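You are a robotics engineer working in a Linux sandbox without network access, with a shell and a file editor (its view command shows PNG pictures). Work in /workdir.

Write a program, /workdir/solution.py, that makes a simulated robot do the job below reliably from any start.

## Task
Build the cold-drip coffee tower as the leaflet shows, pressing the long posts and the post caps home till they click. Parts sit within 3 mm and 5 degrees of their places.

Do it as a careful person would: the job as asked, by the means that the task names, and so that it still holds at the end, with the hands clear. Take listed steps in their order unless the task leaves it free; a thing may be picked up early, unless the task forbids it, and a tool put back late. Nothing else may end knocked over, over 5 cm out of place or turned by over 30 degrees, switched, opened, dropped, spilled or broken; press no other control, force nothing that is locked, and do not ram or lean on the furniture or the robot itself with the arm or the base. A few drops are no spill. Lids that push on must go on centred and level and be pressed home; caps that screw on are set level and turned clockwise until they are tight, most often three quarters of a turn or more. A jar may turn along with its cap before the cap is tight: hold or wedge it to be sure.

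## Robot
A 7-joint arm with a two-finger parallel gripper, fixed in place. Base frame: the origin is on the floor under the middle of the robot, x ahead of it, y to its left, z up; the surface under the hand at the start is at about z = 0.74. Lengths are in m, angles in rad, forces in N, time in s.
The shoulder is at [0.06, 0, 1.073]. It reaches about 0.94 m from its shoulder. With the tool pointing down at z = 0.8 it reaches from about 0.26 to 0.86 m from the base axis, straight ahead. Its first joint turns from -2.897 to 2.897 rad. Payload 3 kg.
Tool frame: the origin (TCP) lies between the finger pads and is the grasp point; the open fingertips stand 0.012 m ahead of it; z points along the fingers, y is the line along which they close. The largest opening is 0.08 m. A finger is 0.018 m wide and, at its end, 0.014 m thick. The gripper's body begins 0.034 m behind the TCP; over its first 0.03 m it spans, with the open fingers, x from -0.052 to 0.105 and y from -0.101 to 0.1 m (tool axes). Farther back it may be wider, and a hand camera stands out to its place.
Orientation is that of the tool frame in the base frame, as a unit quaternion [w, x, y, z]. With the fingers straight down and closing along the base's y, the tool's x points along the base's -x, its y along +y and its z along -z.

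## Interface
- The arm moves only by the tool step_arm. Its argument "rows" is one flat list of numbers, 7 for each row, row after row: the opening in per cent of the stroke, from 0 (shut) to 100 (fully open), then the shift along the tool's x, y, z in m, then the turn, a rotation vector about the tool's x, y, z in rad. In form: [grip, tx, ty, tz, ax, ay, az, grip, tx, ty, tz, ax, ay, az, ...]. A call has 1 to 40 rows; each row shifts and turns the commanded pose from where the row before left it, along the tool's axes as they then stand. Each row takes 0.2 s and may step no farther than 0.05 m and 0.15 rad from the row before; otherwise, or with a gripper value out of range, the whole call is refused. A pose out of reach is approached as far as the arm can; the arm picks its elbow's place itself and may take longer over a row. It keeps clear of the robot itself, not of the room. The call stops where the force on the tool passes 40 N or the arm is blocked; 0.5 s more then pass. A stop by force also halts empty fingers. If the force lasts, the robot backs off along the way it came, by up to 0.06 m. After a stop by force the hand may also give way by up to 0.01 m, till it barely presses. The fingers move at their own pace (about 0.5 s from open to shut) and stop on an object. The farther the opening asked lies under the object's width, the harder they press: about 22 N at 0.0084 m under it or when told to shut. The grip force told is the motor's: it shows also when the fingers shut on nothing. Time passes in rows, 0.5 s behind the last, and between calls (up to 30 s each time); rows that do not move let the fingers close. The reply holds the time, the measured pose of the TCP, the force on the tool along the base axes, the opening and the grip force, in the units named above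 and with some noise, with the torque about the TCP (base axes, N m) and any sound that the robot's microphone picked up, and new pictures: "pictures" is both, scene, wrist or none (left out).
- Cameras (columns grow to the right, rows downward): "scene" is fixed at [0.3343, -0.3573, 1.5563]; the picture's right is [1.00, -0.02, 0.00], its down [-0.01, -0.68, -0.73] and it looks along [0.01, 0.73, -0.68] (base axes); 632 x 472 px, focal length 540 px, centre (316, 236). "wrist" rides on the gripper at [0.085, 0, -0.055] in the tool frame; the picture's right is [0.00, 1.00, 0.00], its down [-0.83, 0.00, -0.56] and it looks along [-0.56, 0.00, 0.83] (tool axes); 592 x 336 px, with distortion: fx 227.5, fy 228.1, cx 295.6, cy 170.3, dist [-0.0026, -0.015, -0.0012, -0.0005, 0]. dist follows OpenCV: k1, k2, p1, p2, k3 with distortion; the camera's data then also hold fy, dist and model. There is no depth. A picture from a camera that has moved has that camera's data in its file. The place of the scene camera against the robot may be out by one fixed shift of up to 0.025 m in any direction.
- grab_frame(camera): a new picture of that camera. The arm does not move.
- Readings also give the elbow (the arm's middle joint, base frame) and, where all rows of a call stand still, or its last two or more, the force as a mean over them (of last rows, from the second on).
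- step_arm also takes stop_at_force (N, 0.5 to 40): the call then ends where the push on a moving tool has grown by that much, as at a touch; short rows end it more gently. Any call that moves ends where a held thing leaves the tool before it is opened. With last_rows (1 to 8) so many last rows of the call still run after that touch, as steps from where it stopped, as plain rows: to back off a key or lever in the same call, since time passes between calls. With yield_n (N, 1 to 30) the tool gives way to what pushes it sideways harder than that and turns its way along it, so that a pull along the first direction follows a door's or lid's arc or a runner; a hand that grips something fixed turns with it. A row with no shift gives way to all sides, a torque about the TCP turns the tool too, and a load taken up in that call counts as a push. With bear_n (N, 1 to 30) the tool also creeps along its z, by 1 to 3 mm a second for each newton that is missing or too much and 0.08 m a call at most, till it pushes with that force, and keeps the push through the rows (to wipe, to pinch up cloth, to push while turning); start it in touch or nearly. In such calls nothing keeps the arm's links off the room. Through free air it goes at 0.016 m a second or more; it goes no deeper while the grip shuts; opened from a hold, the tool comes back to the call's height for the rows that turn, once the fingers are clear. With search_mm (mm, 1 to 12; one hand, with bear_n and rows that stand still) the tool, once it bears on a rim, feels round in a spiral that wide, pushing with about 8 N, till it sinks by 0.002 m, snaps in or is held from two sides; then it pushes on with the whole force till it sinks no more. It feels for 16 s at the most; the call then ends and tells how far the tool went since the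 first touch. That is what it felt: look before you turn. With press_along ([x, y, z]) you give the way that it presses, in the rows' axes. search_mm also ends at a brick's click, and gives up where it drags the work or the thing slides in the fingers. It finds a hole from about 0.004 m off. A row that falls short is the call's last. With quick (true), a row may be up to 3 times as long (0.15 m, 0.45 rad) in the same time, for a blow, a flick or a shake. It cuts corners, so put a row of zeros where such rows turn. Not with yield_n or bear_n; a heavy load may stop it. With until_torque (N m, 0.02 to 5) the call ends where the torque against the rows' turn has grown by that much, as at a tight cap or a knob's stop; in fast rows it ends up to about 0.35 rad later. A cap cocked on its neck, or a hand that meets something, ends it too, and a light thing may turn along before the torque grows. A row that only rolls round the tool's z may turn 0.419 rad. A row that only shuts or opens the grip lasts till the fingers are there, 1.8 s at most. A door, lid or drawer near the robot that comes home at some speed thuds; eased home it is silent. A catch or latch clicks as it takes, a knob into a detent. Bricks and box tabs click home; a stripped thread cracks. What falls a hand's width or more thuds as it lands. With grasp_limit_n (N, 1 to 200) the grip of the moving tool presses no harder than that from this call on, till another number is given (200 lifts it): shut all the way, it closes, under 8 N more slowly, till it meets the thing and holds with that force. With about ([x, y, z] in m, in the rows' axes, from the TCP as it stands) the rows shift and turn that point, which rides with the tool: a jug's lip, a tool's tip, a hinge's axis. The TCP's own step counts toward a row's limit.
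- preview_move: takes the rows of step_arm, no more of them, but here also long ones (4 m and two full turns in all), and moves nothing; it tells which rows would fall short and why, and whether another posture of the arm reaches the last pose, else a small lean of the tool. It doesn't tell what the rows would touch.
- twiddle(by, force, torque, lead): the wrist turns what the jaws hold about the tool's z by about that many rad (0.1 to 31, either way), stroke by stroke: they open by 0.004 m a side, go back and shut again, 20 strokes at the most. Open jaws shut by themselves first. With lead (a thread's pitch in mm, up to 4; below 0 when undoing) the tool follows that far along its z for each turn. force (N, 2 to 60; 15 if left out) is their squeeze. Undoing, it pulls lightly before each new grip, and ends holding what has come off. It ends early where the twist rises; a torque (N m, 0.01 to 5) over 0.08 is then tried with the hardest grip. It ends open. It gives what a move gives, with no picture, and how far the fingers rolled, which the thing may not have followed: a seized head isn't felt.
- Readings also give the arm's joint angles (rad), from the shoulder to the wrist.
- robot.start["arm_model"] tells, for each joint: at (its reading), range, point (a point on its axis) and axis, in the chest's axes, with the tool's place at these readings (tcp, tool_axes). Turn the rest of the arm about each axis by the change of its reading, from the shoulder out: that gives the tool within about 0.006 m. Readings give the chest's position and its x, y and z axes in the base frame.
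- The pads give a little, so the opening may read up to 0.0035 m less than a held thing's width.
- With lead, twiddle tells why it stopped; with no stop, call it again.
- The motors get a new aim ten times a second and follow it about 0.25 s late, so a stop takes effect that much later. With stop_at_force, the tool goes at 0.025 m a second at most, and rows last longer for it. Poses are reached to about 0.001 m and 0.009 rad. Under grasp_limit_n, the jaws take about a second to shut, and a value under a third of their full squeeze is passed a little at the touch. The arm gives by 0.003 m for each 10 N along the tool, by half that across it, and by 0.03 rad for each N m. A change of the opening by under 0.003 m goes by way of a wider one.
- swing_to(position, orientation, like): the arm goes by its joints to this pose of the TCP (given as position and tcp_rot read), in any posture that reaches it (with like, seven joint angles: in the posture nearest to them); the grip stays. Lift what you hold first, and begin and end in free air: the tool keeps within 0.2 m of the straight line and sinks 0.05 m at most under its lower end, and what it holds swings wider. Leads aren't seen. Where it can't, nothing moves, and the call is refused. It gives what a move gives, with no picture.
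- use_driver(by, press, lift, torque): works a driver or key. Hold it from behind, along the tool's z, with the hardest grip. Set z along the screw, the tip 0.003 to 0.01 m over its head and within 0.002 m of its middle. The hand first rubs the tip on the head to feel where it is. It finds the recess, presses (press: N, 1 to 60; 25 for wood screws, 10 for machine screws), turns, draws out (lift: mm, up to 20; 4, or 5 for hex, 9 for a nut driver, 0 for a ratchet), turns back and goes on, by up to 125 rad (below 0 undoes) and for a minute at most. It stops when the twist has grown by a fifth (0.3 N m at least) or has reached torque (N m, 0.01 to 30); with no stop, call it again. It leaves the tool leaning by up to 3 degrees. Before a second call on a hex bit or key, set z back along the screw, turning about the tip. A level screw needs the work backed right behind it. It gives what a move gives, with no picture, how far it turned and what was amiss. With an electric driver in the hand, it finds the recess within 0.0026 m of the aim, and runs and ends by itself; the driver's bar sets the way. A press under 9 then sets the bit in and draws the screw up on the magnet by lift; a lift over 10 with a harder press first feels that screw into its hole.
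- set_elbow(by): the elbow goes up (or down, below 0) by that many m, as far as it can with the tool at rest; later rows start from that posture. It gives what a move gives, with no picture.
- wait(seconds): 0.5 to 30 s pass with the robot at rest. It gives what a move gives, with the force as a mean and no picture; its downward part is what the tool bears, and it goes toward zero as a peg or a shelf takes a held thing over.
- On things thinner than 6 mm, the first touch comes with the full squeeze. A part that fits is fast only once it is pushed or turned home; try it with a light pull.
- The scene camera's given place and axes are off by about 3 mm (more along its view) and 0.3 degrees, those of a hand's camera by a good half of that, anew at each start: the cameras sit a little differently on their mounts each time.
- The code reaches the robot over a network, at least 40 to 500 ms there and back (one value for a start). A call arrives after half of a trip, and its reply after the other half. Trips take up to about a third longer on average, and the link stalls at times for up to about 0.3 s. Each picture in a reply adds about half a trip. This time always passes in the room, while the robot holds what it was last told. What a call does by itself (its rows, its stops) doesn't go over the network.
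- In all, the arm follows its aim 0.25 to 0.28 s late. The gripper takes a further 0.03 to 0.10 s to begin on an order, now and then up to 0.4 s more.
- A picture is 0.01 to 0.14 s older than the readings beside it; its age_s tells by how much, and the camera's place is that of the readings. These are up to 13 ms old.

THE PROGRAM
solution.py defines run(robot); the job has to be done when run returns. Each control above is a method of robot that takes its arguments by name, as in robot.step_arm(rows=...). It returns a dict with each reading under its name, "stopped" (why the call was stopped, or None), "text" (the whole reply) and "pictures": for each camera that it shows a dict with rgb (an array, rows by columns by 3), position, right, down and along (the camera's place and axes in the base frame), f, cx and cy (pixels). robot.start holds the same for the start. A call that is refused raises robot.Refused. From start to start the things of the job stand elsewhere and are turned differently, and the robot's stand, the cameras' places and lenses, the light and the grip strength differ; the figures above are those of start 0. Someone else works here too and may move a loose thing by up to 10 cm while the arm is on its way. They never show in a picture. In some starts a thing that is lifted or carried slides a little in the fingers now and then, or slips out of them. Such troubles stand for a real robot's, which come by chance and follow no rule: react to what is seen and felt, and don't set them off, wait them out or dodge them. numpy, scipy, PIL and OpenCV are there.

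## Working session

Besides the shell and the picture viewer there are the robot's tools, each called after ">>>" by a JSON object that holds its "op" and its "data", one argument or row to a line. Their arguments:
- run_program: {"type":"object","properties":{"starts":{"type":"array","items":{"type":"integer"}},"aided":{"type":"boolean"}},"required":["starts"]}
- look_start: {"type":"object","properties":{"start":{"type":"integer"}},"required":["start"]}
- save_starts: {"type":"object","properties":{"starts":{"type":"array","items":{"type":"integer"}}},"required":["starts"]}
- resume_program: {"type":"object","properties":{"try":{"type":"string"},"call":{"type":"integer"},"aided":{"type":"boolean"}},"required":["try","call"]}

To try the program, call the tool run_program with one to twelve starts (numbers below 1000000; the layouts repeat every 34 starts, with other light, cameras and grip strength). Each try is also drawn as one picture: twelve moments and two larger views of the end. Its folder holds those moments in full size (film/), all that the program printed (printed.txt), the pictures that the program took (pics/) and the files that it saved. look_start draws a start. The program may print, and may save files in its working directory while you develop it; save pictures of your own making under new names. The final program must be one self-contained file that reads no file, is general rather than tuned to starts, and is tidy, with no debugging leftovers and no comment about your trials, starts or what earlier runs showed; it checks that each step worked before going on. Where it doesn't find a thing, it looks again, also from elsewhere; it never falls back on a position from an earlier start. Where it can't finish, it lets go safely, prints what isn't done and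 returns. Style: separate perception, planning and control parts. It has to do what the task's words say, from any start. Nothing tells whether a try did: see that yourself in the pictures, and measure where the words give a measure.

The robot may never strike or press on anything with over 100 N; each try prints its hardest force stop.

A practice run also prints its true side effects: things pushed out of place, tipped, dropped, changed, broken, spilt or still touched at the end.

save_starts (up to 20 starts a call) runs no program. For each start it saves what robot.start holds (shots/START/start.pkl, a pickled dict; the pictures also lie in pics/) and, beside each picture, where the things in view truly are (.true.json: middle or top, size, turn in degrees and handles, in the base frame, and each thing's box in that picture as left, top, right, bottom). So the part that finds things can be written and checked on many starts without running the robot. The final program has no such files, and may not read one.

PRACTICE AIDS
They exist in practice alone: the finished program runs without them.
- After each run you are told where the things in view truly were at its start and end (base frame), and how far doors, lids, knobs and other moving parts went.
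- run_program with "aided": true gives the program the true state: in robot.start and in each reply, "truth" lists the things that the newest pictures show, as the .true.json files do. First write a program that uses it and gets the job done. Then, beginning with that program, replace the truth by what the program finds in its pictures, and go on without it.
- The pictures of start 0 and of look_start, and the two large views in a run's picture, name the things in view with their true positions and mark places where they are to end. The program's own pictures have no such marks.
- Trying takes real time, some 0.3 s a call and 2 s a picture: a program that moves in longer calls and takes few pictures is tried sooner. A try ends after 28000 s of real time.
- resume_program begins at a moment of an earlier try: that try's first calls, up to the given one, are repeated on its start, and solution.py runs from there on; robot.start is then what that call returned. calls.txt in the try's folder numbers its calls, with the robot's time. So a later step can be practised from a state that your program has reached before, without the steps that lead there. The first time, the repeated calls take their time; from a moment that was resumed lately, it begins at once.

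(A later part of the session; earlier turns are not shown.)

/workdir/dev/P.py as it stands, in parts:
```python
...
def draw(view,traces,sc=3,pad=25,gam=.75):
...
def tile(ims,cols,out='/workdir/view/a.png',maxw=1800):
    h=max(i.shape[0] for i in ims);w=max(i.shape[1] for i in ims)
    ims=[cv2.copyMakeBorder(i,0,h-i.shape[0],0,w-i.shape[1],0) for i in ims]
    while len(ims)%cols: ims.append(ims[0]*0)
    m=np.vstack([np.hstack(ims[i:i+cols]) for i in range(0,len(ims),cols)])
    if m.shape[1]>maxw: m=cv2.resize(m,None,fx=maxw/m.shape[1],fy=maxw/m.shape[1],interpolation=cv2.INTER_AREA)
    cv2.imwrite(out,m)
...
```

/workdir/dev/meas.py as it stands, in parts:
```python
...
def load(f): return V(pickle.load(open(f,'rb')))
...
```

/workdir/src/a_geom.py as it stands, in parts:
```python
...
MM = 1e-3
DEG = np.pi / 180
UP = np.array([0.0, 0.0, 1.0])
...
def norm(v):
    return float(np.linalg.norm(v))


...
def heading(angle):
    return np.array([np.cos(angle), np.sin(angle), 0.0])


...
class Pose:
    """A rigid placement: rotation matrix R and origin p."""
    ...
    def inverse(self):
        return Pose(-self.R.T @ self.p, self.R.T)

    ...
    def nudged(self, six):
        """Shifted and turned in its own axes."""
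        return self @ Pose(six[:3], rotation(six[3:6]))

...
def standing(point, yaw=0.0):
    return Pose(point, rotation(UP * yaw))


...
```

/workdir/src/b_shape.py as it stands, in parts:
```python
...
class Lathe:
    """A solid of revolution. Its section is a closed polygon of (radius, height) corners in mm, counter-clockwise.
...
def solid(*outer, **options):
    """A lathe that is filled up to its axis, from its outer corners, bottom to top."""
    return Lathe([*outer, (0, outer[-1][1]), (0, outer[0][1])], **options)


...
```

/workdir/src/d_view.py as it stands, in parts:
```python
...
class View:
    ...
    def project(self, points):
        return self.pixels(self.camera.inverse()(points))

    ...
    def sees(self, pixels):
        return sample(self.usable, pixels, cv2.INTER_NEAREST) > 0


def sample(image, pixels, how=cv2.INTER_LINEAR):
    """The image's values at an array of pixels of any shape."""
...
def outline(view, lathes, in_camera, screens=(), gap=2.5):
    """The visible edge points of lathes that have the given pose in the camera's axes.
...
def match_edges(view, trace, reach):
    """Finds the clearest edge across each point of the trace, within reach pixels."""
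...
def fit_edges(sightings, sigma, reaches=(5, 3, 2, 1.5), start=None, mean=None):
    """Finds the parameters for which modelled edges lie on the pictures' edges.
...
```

```bash
cd /workdir; python3 -c "
import cv2,numpy as np,glob,pickle
ims=[pickle.load(open('runs/018_start31/%s.pkl'%n,'rb'))['rgb'][:,:,::-1] for n in 'sv0 sv1 sv2 sv3 sv4 sv5 sv6 sv7 cal1'.split()]
cv2.imwrite('view/a.png',np.vstack([np.hstack(ims[i:i+3]) for i in (0,3,6)]))
for n in 'sv0 sv1 sv2 sv3 sv4 sv5 sv6 sv7 cal0 cal1 cal2 cal3'.split():
    d=pickle.load(open('runs/018_start31/%s.pkl'%n,'rb')); print(n,d['q'],d['elbow'])
"
```

```text
sv0 [1.269, -0.536, 0.115, 2.592, 0.054, 1.253, -0.054] [0.0245, -0.0831, 1.3858]
sv1 [1.005, -0.538, -0.094, 2.597, -0.045, 1.251, 0.038] [0.0196, -0.0801, 1.387]
sv2 [0.738, -0.55, -0.295, 2.587, -0.145, 1.267, 0.134] [0.0064, -0.0822, 1.3854]
sv3 [0.456, -0.597, -0.478, 2.581, -0.25, 1.292, 0.234] [-0.0269, -0.0844, 1.3745]
sv4 [0.469, 0.25, -0.59, 1.791, 0.129, 1.323, -0.094] [0.2093, 0.0258, 1.3618]
sv5 [0.778, 0.223, -0.389, 1.796, 0.079, 1.314, -0.054] [0.1861, 0.0802, 1.3651]
sv6 [1.014, 0.213, -0.115, 1.791, 0.021, 1.316, -0.012] [0.1465, 0.1196, 1.3648]
sv7 [1.335, 0.206, 0.068, 1.798, -0.012, 1.312, 0.014] [0.0859, 0.1474, 1.3625]
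cal0 [0.899, 0.096, -0.237, 2.197, 0.031, 0.855, -0.023] [0.1424, 0.0731, 1.3787]
cal1 [1.073, 0.237, -0.353, 2.075, 0.103, 0.848, 1.478] [0.1566, 0.1185, 1.3606]
cal2 [0.688, 0.225, -0.096, 2.073, 0.028, 0.846, -1.576] [0.1814, 0.0886, 1.362]
cal3 [0.768, -0.038, -0.106, 2.424, -0.002, 0.756, -0.003] [0.1168, 0.0414, 1.3922]
```

View /workdir/view/a.png

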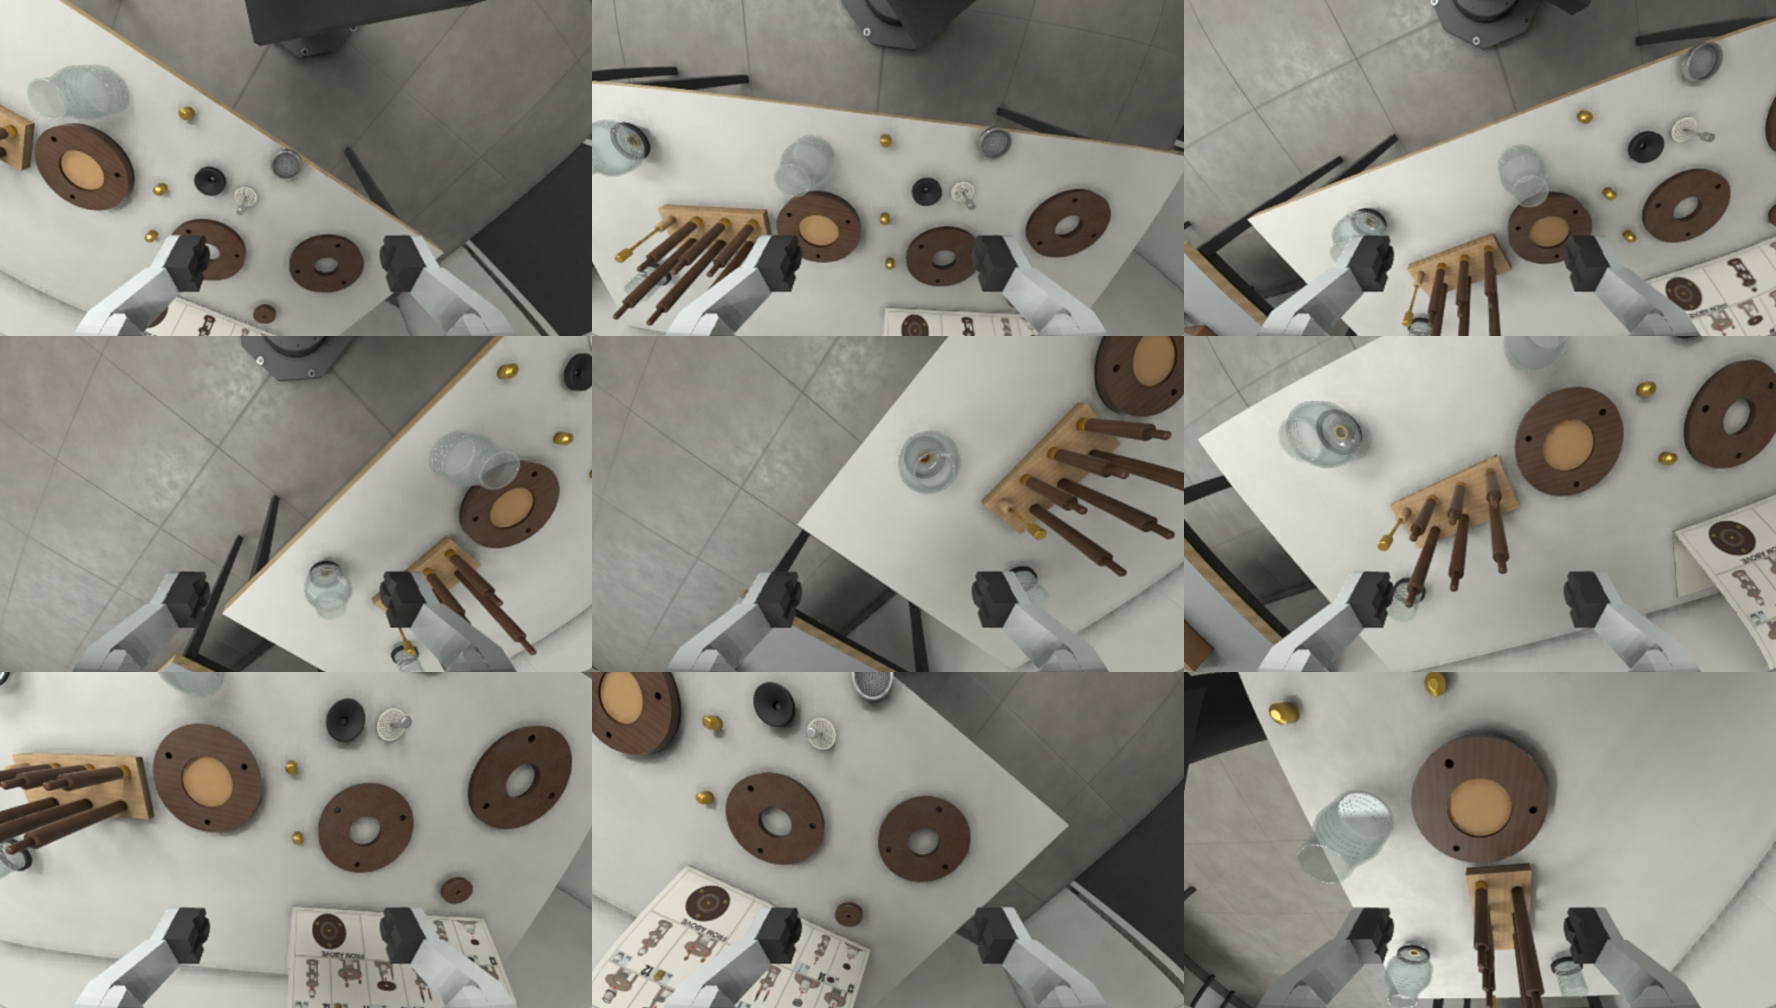

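```bash
cd /workdir; cat >> dev/P.py <<'EOF'
import json
NAMES={'tower base':'base','round shelf':'shelf','glass carafe':'carafe','grounds cylinder':'cylinder','filter disc':'filter','water flask':'flask','valve needle':'needle','post cap':'cap'}
def truth(s):
    T={}
    for f in ('scene','wrist'):
        for t in json.load(open(f'/workdir/shots/{s%34}/pics/000_{f}.true.json'))['things']:
            L=T.setdefault(NAMES.get(t['name'],t['name']),[]); P=standing([*t['centre'][:2],t['foot_top_z'][0]],t['yaw']*DEG)
            if all(norm(P.p-Q.p)>.005 for Q in L): L.append(P)
    return T
EOF
cat > dev/col.py <<'EOF'
import sys; sys.path.insert(0,'/workdir/dev')
from P import *
PAT={'base':[(46,58,22),(0,30,18)],'shelf':[(34,58,12),(0,12,0)],'flask lid':[(8,22,20)],'funnel lid':[(5,22,20)],'shower lid':[(0,18,15)],'filter':[(8,18,5)],'cap':[(0,5,12)],'carafe':[(0,25,30)],'cylinder':[(29,32,22),(0,20,40)],'flask':[(0,30,50),(0,8,12)]}
R={}
for s in (0,4,5,10,12,19,21,31):
    T=truth(s); vs=[load(f'runs/018_start{s}/sv{k}.pkl') for k in range(8)]
    d=pickle.load(open(f'shots/{s}/start.pkl','rb'))
    for v in vs:
        px=v.rgb[v.usable>0]; l=px.sum(1); v.white=np.median(px[l>np.percentile(l,70)],0)
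    print(s,np.array([v.white/v.white.mean() for v in vs]).std(0)*100,vs[1].white,[int(v.white.mean()) for v in vs])
    for k,ps in PAT.items():
        for j,(a,b,z) in enumerate(ps):
            pts=np.array([heading(t)*r+UP*z for t in np.arange(0,6.2,.4) for r in np.linspace(a,b,3)])*MM+T[k][0].p
            c=[]
            for v in vs:
                px=v.project(pts); ok=v.sees(px)
                c+=list(sample(v.rgb,px)[ok]/v.white)
            c=np.log(np.median(c,0)); R.setdefault((k,j),[]).append([c.mean(),c[0]-c[2],c[1]-(c[0]+c[2])/2])
for k,v in R.items(): print(k,np.mean(v,0).round(3),np.std(v,0).round(3)*10)
EOF
python3 dev/col.py
```

```text
0 [0.26 0.2  0.29] [186. 180. 166.] [160, 177, 172, 162, 179, 180, 161, 160]
4 [0.21 0.09 0.27] [177. 185. 186.] [191, 182, 188, 160, 141, 157, 182, 180]
5 [0.17 0.09 0.1 ] [166. 170. 168.] [164, 168, 182, 172, 168, 175, 202, 201]
10 [0.15 0.12 0.2 ] [182. 181. 176.] [192, 179, 188, 191, 199, 208, 192, 161]
12 [0.28 0.13 0.28] [201. 195. 194.] [176, 196, 163, 146, 154, 171, 198, 188]
19 [0.49 0.16 0.5 ] [188. 181. 177.] [160, 182, 161, 157, 152, 177, 179, 196]
21 [0.16 0.11 0.19] [180. 178. 171.] [177, 176, 172, 161, 158, 182, 181, 171]
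31 [0.24 0.12 0.17] [188. 188. 179.] [192, 185, 181, 173, 172, 199, 198, 180]
('base', 0) [-1.07  0.43 -0.04] [0.31 0.15 0.05]
('base', 1) [-0.47  0.57  0.05] [0.45 0.13 0.07]
('shelf', 0) [-1.16  0.45 -0.03] [0.33 0.13 0.04]
('shelf', 1) [-0.34  0.01 -0.  ] [0.38 0.06 0.04]
('flask lid', 0) [-1.21  0.46 -0.04] [0.83 0.11 0.05]
('funnel lid', 0) [-1.5  -0.08 -0.02] [0.6  0.15 0.02]
('shower lid', 0) [-0.59 -0.05 -0.01] [0.51 0.06 0.03]
('filter', 0) [-0.24  0.04  0.01] [0.58 0.06 0.02]
('cap', 0) [-0.59  0.9   0.27] [1.82 0.9  0.21]
('carafe', 0) [-0.2  -0.05  0.02] [0.23 0.11 0.06]
('cylinder', 0) [-1.03  0.04 -0.01] [1.31 1.32 0.14]
('cylinder', 1) [-0.41 -0.04  0.02] [0.81 0.13 0.05]
('flask', 0) [-0.23 -0.05  0.02] [1.07 0.08 0.07]
('flask', 1) [-0.66  0.13  0.03] [0.78 0.39 0.23]
```

```bash
cd /workdir; cat > dev/shape.py <<'EOF'
import sys; sys.path.insert(0,'/workdir/dev')
from P import *
CORR=np.array([.43,.73,-3.2,-3.4,-.58,.29])*1e-3
def refine(build,p0,sig,shots,rounds=4):
    "shots: (view, placing(nuisance3), nuisance sigma)"
    p=np.array(p0,float); n=len(p); y=np.zeros(3*len(shots))
    for it in range(rounds):
        L=build(p); C=[np.vstack([l.corners for l in build(p+np.eye(n)[k]*.01)])-np.vstack([l.corners for l in L]) for k in range(n)]
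        C=np.array(C)/.01
        A=np.vstack([l.corners for l in L]); off=np.cumsum([0]+[len(l.corners) for l in L])
        nxt=np.concatenate([o+(np.arange(len(l.corners))+1)%len(l.corners) for o,l in zip(off,L)])
        class Def(Pose):
            def __init__(s,P,d): s.p,s.R,s.d=P.p,P.R,d
            def __call__(s,q):
                r=np.hypot(*q[:,:2].T); rz=np.c_[r,q[:,2]]; D=A[nxt]-A
                t=np.clip(((rz[:,None]-A)*D).sum(2)/np.maximum((D*D).sum(1),1e-12),0,1)
                i=np.linalg.norm(A+t[...,None]*D-rz[:,None],axis=2).argmin(1); t=t[np.arange(len(i)),i][:,None]
                dc=np.tensordot(s.d,C,1); d=dc[i]*(1-t)+dc[nxt[i]]*t
                return (q+np.c_[q[:,:2]/np.maximum(r,1e-9)[:,None]*d[:,:1],d[:,1]])@s.R.T+s.p
        S=[(v,L,lambda x,pl=pl,j=j:Def(pl(x[n+3*j:n+3*j+3]),x[:n]),()) for j,(v,pl,_) in enumerate(shots)]
        f=fit_edges(S,np.r_[sig,np.concatenate([s for _,_,s in shots])],reaches=(4,3,2) if it<2 else (2,1.5),start=np.r_[np.zeros(n),y],mean=np.r_[np.array(p0)-p,0*y])
        p+=f.x[:n]; y=f.x[n:]
    print(p.round(1),'sup',round(f.support,2),'nuis',(y*1e3).round(1))
    return [draw(v,[outline_m(v,build(p),pl(y[3*j:3*j+3]))],3,10,1.) for j,(v,pl,_) in enumerate(shots)]
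def outline_m(v,L,P):
    t=outline(v,L,P); match_edges(v,t,1.5); return t
def shots(f,P,gz):
    out=[]
    for k in range(3):
        v=load(f'runs/005_start0/{f}{k}.pkl'); c=v.given.nudged(CORR).inverse()
        out.append((v,lambda x,c=c:c@standing(np.array([*P,.74])+x),[.001,.001,.0003]))
    if gz:
        v=load(f'runs/007_start0/{f}_w.pkl'); C=v.given.nudged(CORR).inverse()@v.tool
        out.append((v,lambda x:C@Pose(x)@Pose([0,.001,gz],np.diag([-1,1,-1.])),[.001,.0005,.0007]))
    return out
if __name__=='__main__':
    ims=[]
    ims+=refine(lambda p:[Lathe([(p[0],p[1]),(p[0],p[2]),(p[3],p[2]),(p[3],p[1])]),solid((p[4],p[2]),(p[4],p[5]),marks=(1,),clear=True)],[33,17.5,24,27.5,27.5,75],[1,1,2,1,1,1],shots('cyl',(.4659,.107),.072))
    ims+=refine(lambda p:[Lathe([(p[0],p[1]),(p[0],p[2]),(p[3],p[2]),(p[3],p[1])]),solid((p[4],p[2]),(p[5],27),(p[6],38),(p[7],48),(p[8],58),(p[9],68),(p[10],78),(p[11],p[12]),(p[11],p[13]),marks=(8,),clear=True)],[32,13,19,27,27,35,42,44.5,44.5,42,36,27,89,105],[1,2,2,1,2,2,2,2,2,2,2,1,3,1],shots('flask',(.6419,.104),.102))
    ims+=refine(lambda p:[solid((p[0],0),(p[1],3),(p[1],p[2]),(p[3],70),(p[4],p[5]),(p[4],p[6]),marks=(5,),clear=True)],[36,38,55,33,26,88,105],[1,1,3,2,1,3,1],shots('carafe',(.5108,.2328),.102))
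    tile(ims,4)
EOF
python3 dev/shape.py
```

```text
[34.  17.6 25.3 27.6 27.5 74.6] sup 0.88 nuis [ 0.3  0.6  0.   0.7  0.5  0.   0.3  0.3 -0.   1.4 -0.6  0.1]
[ 34.1  15.3  21.   27.5  27.7  33.5  41.2  45.7  45.5  44.1  36.4  27.2  87.7 104.6] sup 0.82 nuis [-0.1  0.6  0.1  0.2  0.8  0.   0.3  0.6  0.   1.5 -0.6  0.6]
[ 36.   38.8  52.1  32.   25.8  86.3 105. ] sup 0.82 nuis [ 0.4  0.4 -0.1  0.9  0.6  0.   0.4  0.7  0.  -0.8 -0.3 -1.1]
```

View /workdir/view/a.png

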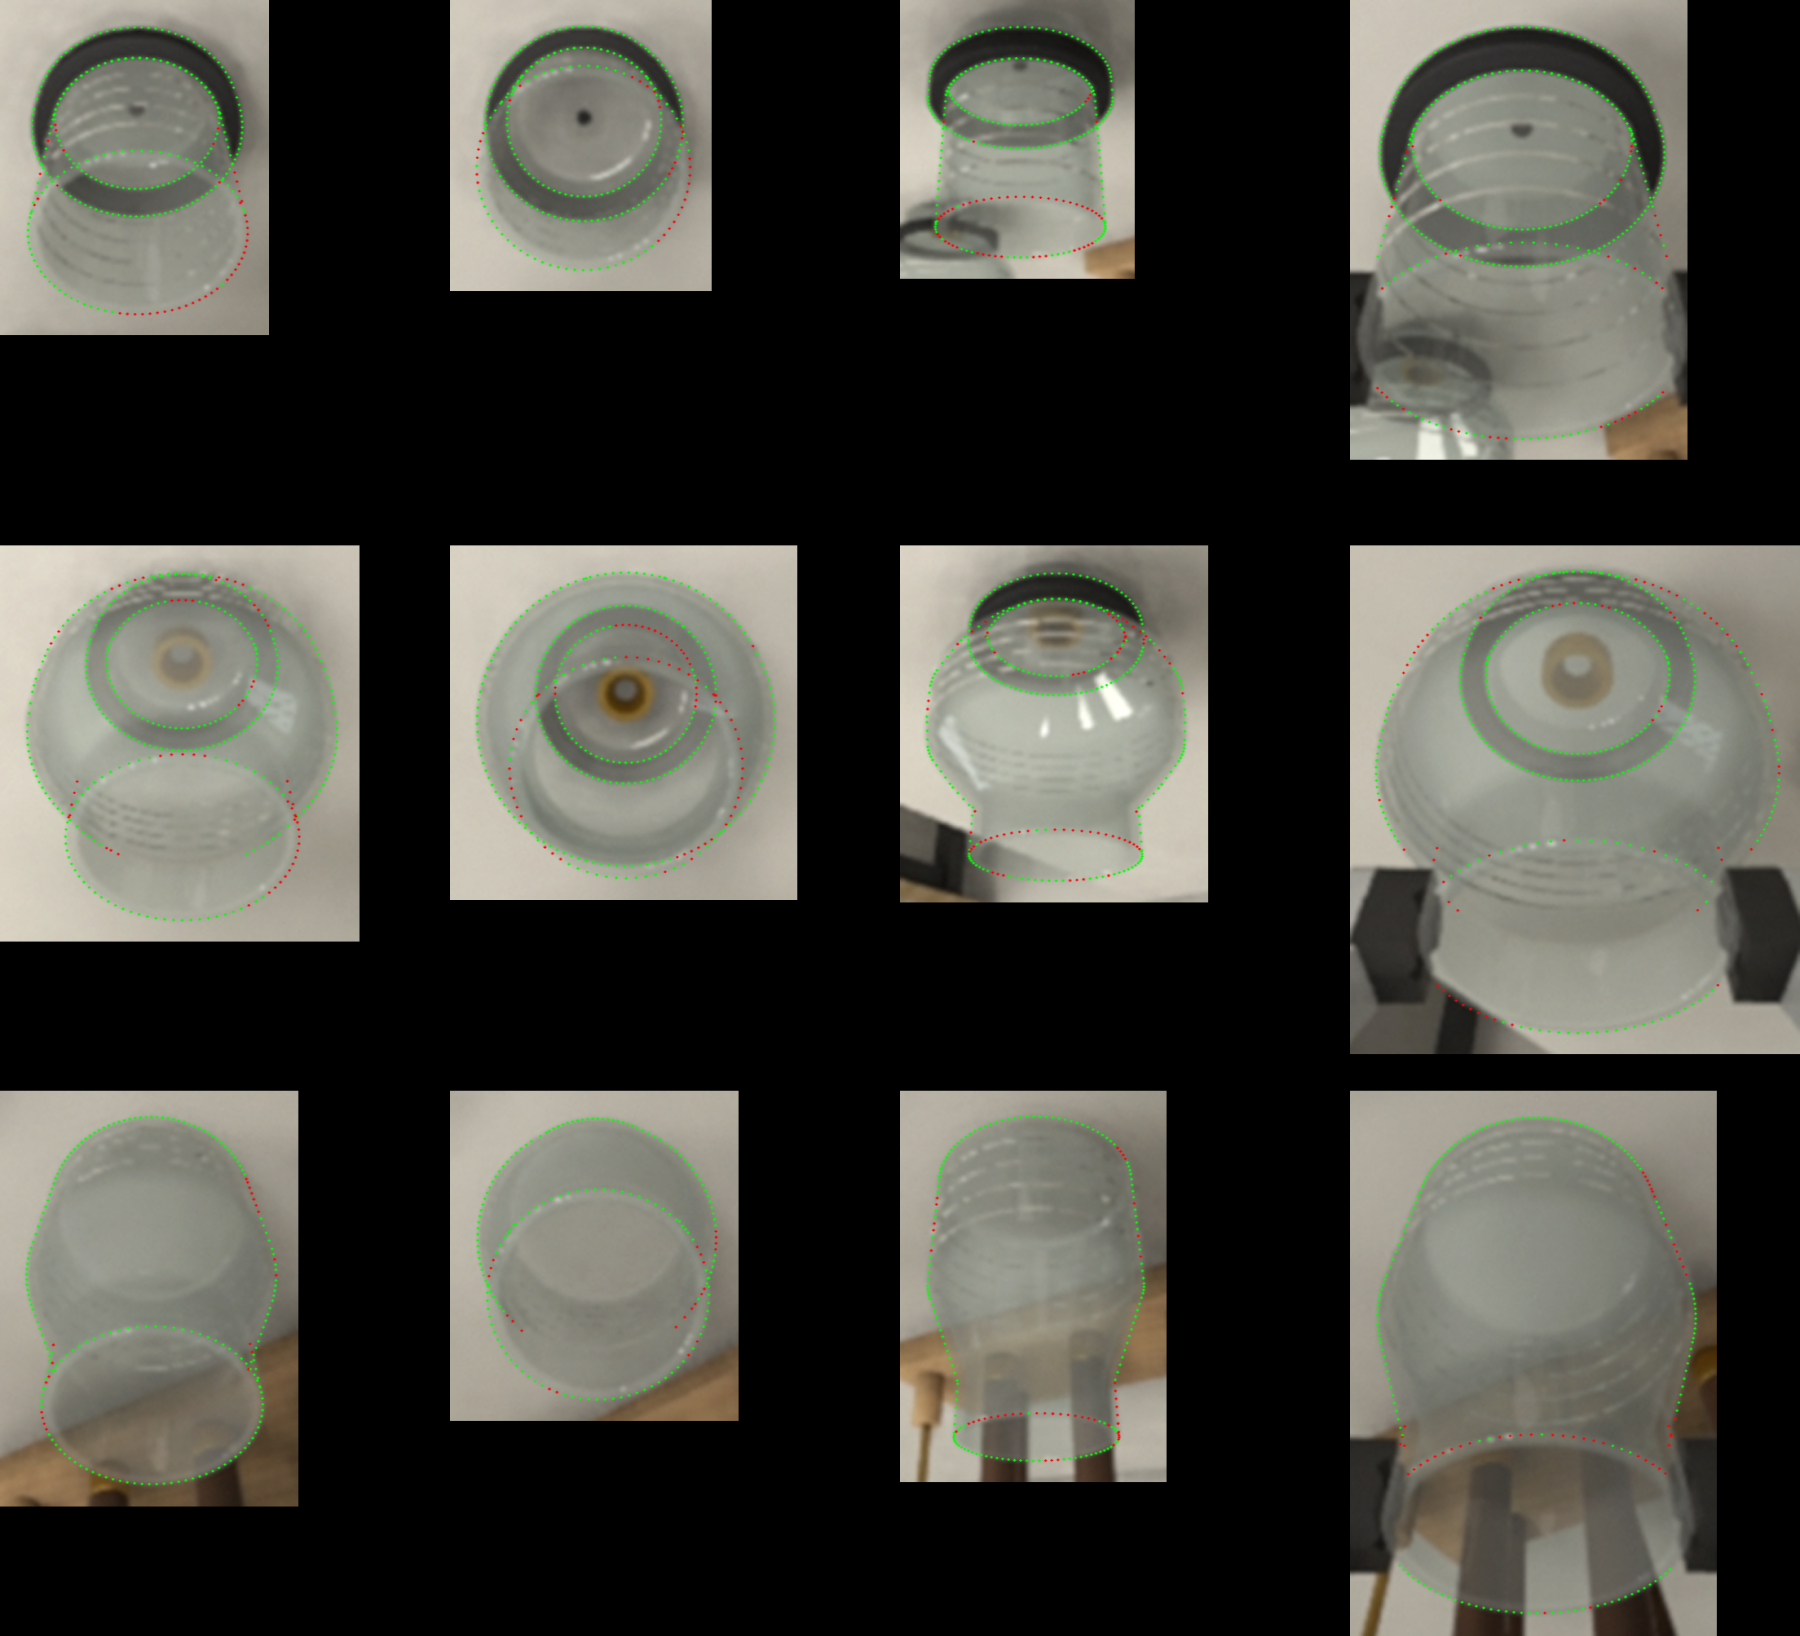

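```bash
cd /workdir; ls; ls src dev; wc -l src/*.py dev/*.py; cat src/a_geom.py src/b_shape.py src/c_kit.py
```

```text
dev
pics
runs
shots
solution.py
src
start0
view
dev:
P.py
cal.py
cal2.py
cal3.py
col.py
lay.py
lay2.py
lib0.py
lib1.py
lib2.py
meas.py
mk.sh
mont.py
ov.py
ov2.py
shape.py
show.py
t.py

src:
a_geom.py
b_shape.py
c_kit.py
d_view.py
g_arm.py
  100 src/a_geom.py
   85 src/b_shape.py
   21 src/c_kit.py
  163 src/d_view.py
   91 src/g_arm.py
   32 dev/P.py
   21 dev/cal.py
   28 dev/cal2.py
   27 dev/cal3.py
   19 dev/col.py
    8 dev/lay.py
    9 dev/lay2.py
   45 dev/lib0.py
   51 dev/lib1.py
  107 dev/lib2.py
   18 dev/meas.py
   13 dev/mont.py
   16 dev/ov.py
   15 dev/ov2.py
   41 dev/shape.py
   13 dev/show.py
   13 dev/t.py
  936 total
"""Builds the cold-drip coffee tower in the order of its leaflet.

Sections: geometry, the kit, perception, planning, control, the job.
"""
from dataclasses import dataclass, field

import cv2
import numpy as np
from scipy import ndimage
from scipy.spatial.transform import Rotation

# ============================================================== geometry

MM = 1e-3
DEG = np.pi / 180
UP = np.array([0.0, 0.0, 1.0])


def rotation(vector):
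    return cv2.Rodrigues(np.asarray(vector, float))[0]


def turn_of(matrix):
    return Rotation.from_matrix(matrix).as_rotvec()


def unit(v):
    v = np.asarray(v, float)
    return v / np.maximum(np.linalg.norm(v, axis=-1, keepdims=True), 1e-12)


def norm(v):
    return float(np.linalg.norm(v))


def wrap(angle, period=2 * np.pi):
    return (angle + period / 2) % period - period / 2


def heading(angle):
    return np.array([np.cos(angle), np.sin(angle), 0.0])


def swing_between(a, b):
    """The least rotation that takes the unit vector a to b."""
    axis = np.cross(a, b)
    return rotation(unit(axis) * np.arctan2(norm(axis), a @ b))


class Pose:
    """A rigid placement: rotation matrix R and origin p."""

    def __init__(self, p=(0, 0, 0), R=None):
        self.p = np.array(p, float)
        self.R = np.eye(3) if R is None else np.array(R, float)

    def __matmul__(self, other):
        return Pose(self.R @ other.p + self.p, self.R @ other.R)

    def __call__(self, points):
        return np.asarray(points) @ self.R.T + self.p

    def inverse(self):
        return Pose(-self.R.T @ self.p, self.R.T)

    def shifted(self, by):
        return Pose(self.p + by, self.R)

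    def nudged(self, six):
        """Shifted and turned in its own axes."""
        return self @ Pose(six[:3], rotation(six[3:6]))

    @property
    def axis(self):
        return self.R[:, 2]

    @property
    def yaw(self):
        return float(np.arctan2(self.R[1, 0], self.R[0, 0]))

    @property
    def lean(self):
        return float(np.arccos(np.clip(self.R[2, 2], -1, 1)))


def standing(point, yaw=0.0):
    return Pose(point, rotation(UP * yaw))


def hand_down(yaw, pitch=0.0):
    """The tool pointing down, its camera looking toward yaw; a pitch above zero swings the fingers that way."""
    return rotation(UP * yaw) @ rotation([0, -pitch, 0]) @ np.diag([-1.0, 1.0, -1.0])


def between(a, b, share):
    return Pose(a.p + share * (b.p - a.p), a.R @ rotation(share * turn_of(a.R.T @ b.R)))


def flat(v):
    return np.asarray(v) * [1, 1, 0]


# ============================================================== the kit

class Lathe:
    """A solid of revolution. Its section is a closed polygon of (radius, height) corners in mm, counter-clockwise.

    Its edges in a picture are its silhouettes and the rings at the corners listed in marks.
    """

    def __init__(self, section, marks=(), centre=(0, 0, 0), clear=False, hollow=False):
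        self.corners = np.array(section, float) * MM
        self.marks, self.clear, self.hollow = marks, clear, hollow
        self.centre = np.array(centre, float) * MM
        sides = np.roll(self.corners, -1, 0) - self.corners
        self.normals = unit(np.c_[sides[:, 1], -sides[:, 0]])
        self.low, self.high = self.corners[:, 1].min(), self.corners[:, 1].max()
        self.radius = self.corners[:, 0].max()
        self.cell = 0.25 * MM
        cells = np.round((self.corners - [0, self.low]) / self.cell).astype(np.int32) + [0, 4]
        filled = np.zeros((cells[:, 1].max() + 5, cells[:, 0].max() + 5), np.uint8)
        self.filled = cv2.erode(cv2.fillPoly(filled, [cells], 1), np.ones((3, 3), np.uint8)) > 0

    def hides(self, points, eye):
        """Which of the points lie behind this solid, seen from the eye."""
        if self.clear or self.hollow:
            return np.zeros(len(points), bool)
        start = points - self.centre
        ray = unit(eye - points)
        flat = np.maximum((ray[:, :2] ** 2).sum(1), 1e-9)
        mid = -(start[:, :2] * ray[:, :2]).sum(1) / flat
        half = np.sqrt(np.maximum(mid ** 2 - ((start[:, :2] ** 2).sum(1) - self.radius ** 2) / flat, 0))
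        rise = np.where(np.abs(ray[:, 2]) < 1e-6, 1e-6, ray[:, 2])
        ends = np.sort([(self.low - start[:, 2]) / rise, (self.high - start[:, 2]) / rise], 0)
        first = np.maximum(np.maximum(mid - half, ends[0]), 0)
        last = np.minimum(np.minimum(mid + half, ends[1]), np.linalg.norm(eye - points, axis=1))
        hidden = np.zeros(len(points), bool)
        met = last > first
        along = first[met, None] + (last - first)[met, None] * np.linspace(0.02, 0.98, 24)
        path = start[met, None] + along[..., None] * ray[met, None]
        row = np.clip((path[..., 2] - self.low) / self.cell + 4.5, 0, self.filled.shape[0] - 1).astype(int)
        col = np.clip(np.hypot(path[..., 0], path[..., 1]) / self.cell + 0.5, 0, self.filled.shape[1] - 1).astype(int)
        hidden[met] = self.filled[row, col].any(1)
        return hidden

    def edges(self, eye, spacing):
        """Points on the edges seen from the eye, their tangents and the outward directions there."""
        eye = eye - self.centre
        found = []
        for i, (r, z) in enumerate(self.corners):
            before, after = self.normals[i - 1], self.normals[i]
            r1, z1 = self.corners[(i + 1) % len(self.corners)]
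            convex = before[0] * after[1] - before[1] * after[0] > 0
            if r > 0 and (i in self.marks or (convex and not self.hollow)):
                angle = np.linspace(0, 2 * np.pi, max(12, int(2 * np.pi * r / spacing)), endpoint=False)
                out = np.c_[np.cos(angle), np.sin(angle), 0 * angle]
                ring = r * out + z * UP
                facing = [((n[0] * out + n[1] * UP) * (eye - ring)).sum(1) > 0 for n in (before, after)]
                keep = facing[0] ^ facing[1]
                if i in self.marks:
                    keep = facing[0] | facing[1] | self.clear
                both = before + after
                found.append((ring[keep], np.cross(UP, out)[keep], (both[0] * out + both[1] * UP)[keep]))
            if after[0] > 0.05 and max(r, r1) > 0 and not self.hollow:
                cosine = (r + after[1] / after[0] * (z - eye[2])) / max(np.hypot(*eye[:2]), 1e-9)
                if abs(cosine) < 1:
                    for side in (-1, 1):
                        out = heading(np.arctan2(eye[1], eye[0]) + side * np.arccos(cosine))
                        a, b = r * out + z * UP, r1 * out + z1 * UP
                        count = max(1, int(norm(np.cross(b - a, unit(eye - a))) / spacing))
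                        line = a + (np.arange(count)[:, None] + 0.5) / count * (b - a)
                        found.append((line, np.tile(unit(b - a), (count, 1)),
                                      np.tile(after[0] * out + after[1] * UP, (count, 1))))
        points, tangents, outward = (np.vstack(column) for column in zip(*found))
        return points + self.centre, tangents, outward


def solid(*outer, **options):
    """A lathe that is filled up to its axis, from its outer corners, bottom to top."""
    return Lathe([*outer, (0, outer[-1][1]), (0, outer[0][1])], **options)


def bore(radius, top, centre):
    """The mouth of a hole."""
    return Lathe([(radius + 1, top), (radius, top), (radius, top - 1)], marks=(1,), centre=centre, hollow=True)


POST_CIRCLE = 66
SOCKETS = [POST_CIRCLE * heading(k * 120 * DEG) for k in range(3)]

SHAPES = {
    'base': [Lathe([(84, 3), (84, 22), (39.8, 22), (39.8, 17), (0, 17), (0, 3)])] + [bore(5.1, 22, s) for s in SOCKETS],
    'shelf': [Lathe([(84, 0), (84, 12), (28.3, 12), (28.3, 0)])] + [bore(5.7, 12, s) for s in SOCKETS],
    'long post': [solid((3.8, 0), (5, 1.5), (5, 13), (10, 13), (10, 164), (5, 164), (5, 187), (3.3, 189))],
    'short post': [solid((10, 0), (10, 16), (10, 106), (5, 106), (5, 127), (3.3, 129), marks=(1,))],
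    'cap': [solid((10, 0), (10, 16), (5.3, 22))],
    'needle': [solid((1, 0), (2.5, 6), (2.5, 107), (8, 107), (8, 127))],
    'filter': [solid((21, 0), (22, 1.5), (22, 5), (2.5, 5), (2.5, 44), (7, 44), (7, 58))],
    'shower lid': [Lathe([(22, 0), (23, 1.5), (23, 7), (28, 7), (28, 19), (25, 19), (21, 3), (0, 3), (0, 0)], marks=(5,))],
    'funnel lid': [solid((19, 0), (21, 2), (21, 8), (27, 8), (27, 19), (26, 20))],
    'flask lid': [solid((20, 0), (22, 2), (22, 8), (28, 8), (28, 19), (27, 20)), bore(4, 20, (0, 0, 0))],
    'carafe': [solid((36, 0), (38, 3), (38, 55), (26, 88), (26, 105), marks=(4,), clear=True)],
    'cylinder': [Lathe([(33, 16), (33, 24), (27.5, 24), (27.5, 16)]), solid((27.5, 24), (27.5, 75), marks=(1,), clear=True)],
    'flask': [Lathe([(32, 13), (32, 19), (27, 19), (27, 13)]),
              solid((27, 19), (38, 32), (44, 48), (44, 62), (38, 77), (27, 89), (27, 105), marks=(6,), clear=True)],
}
```

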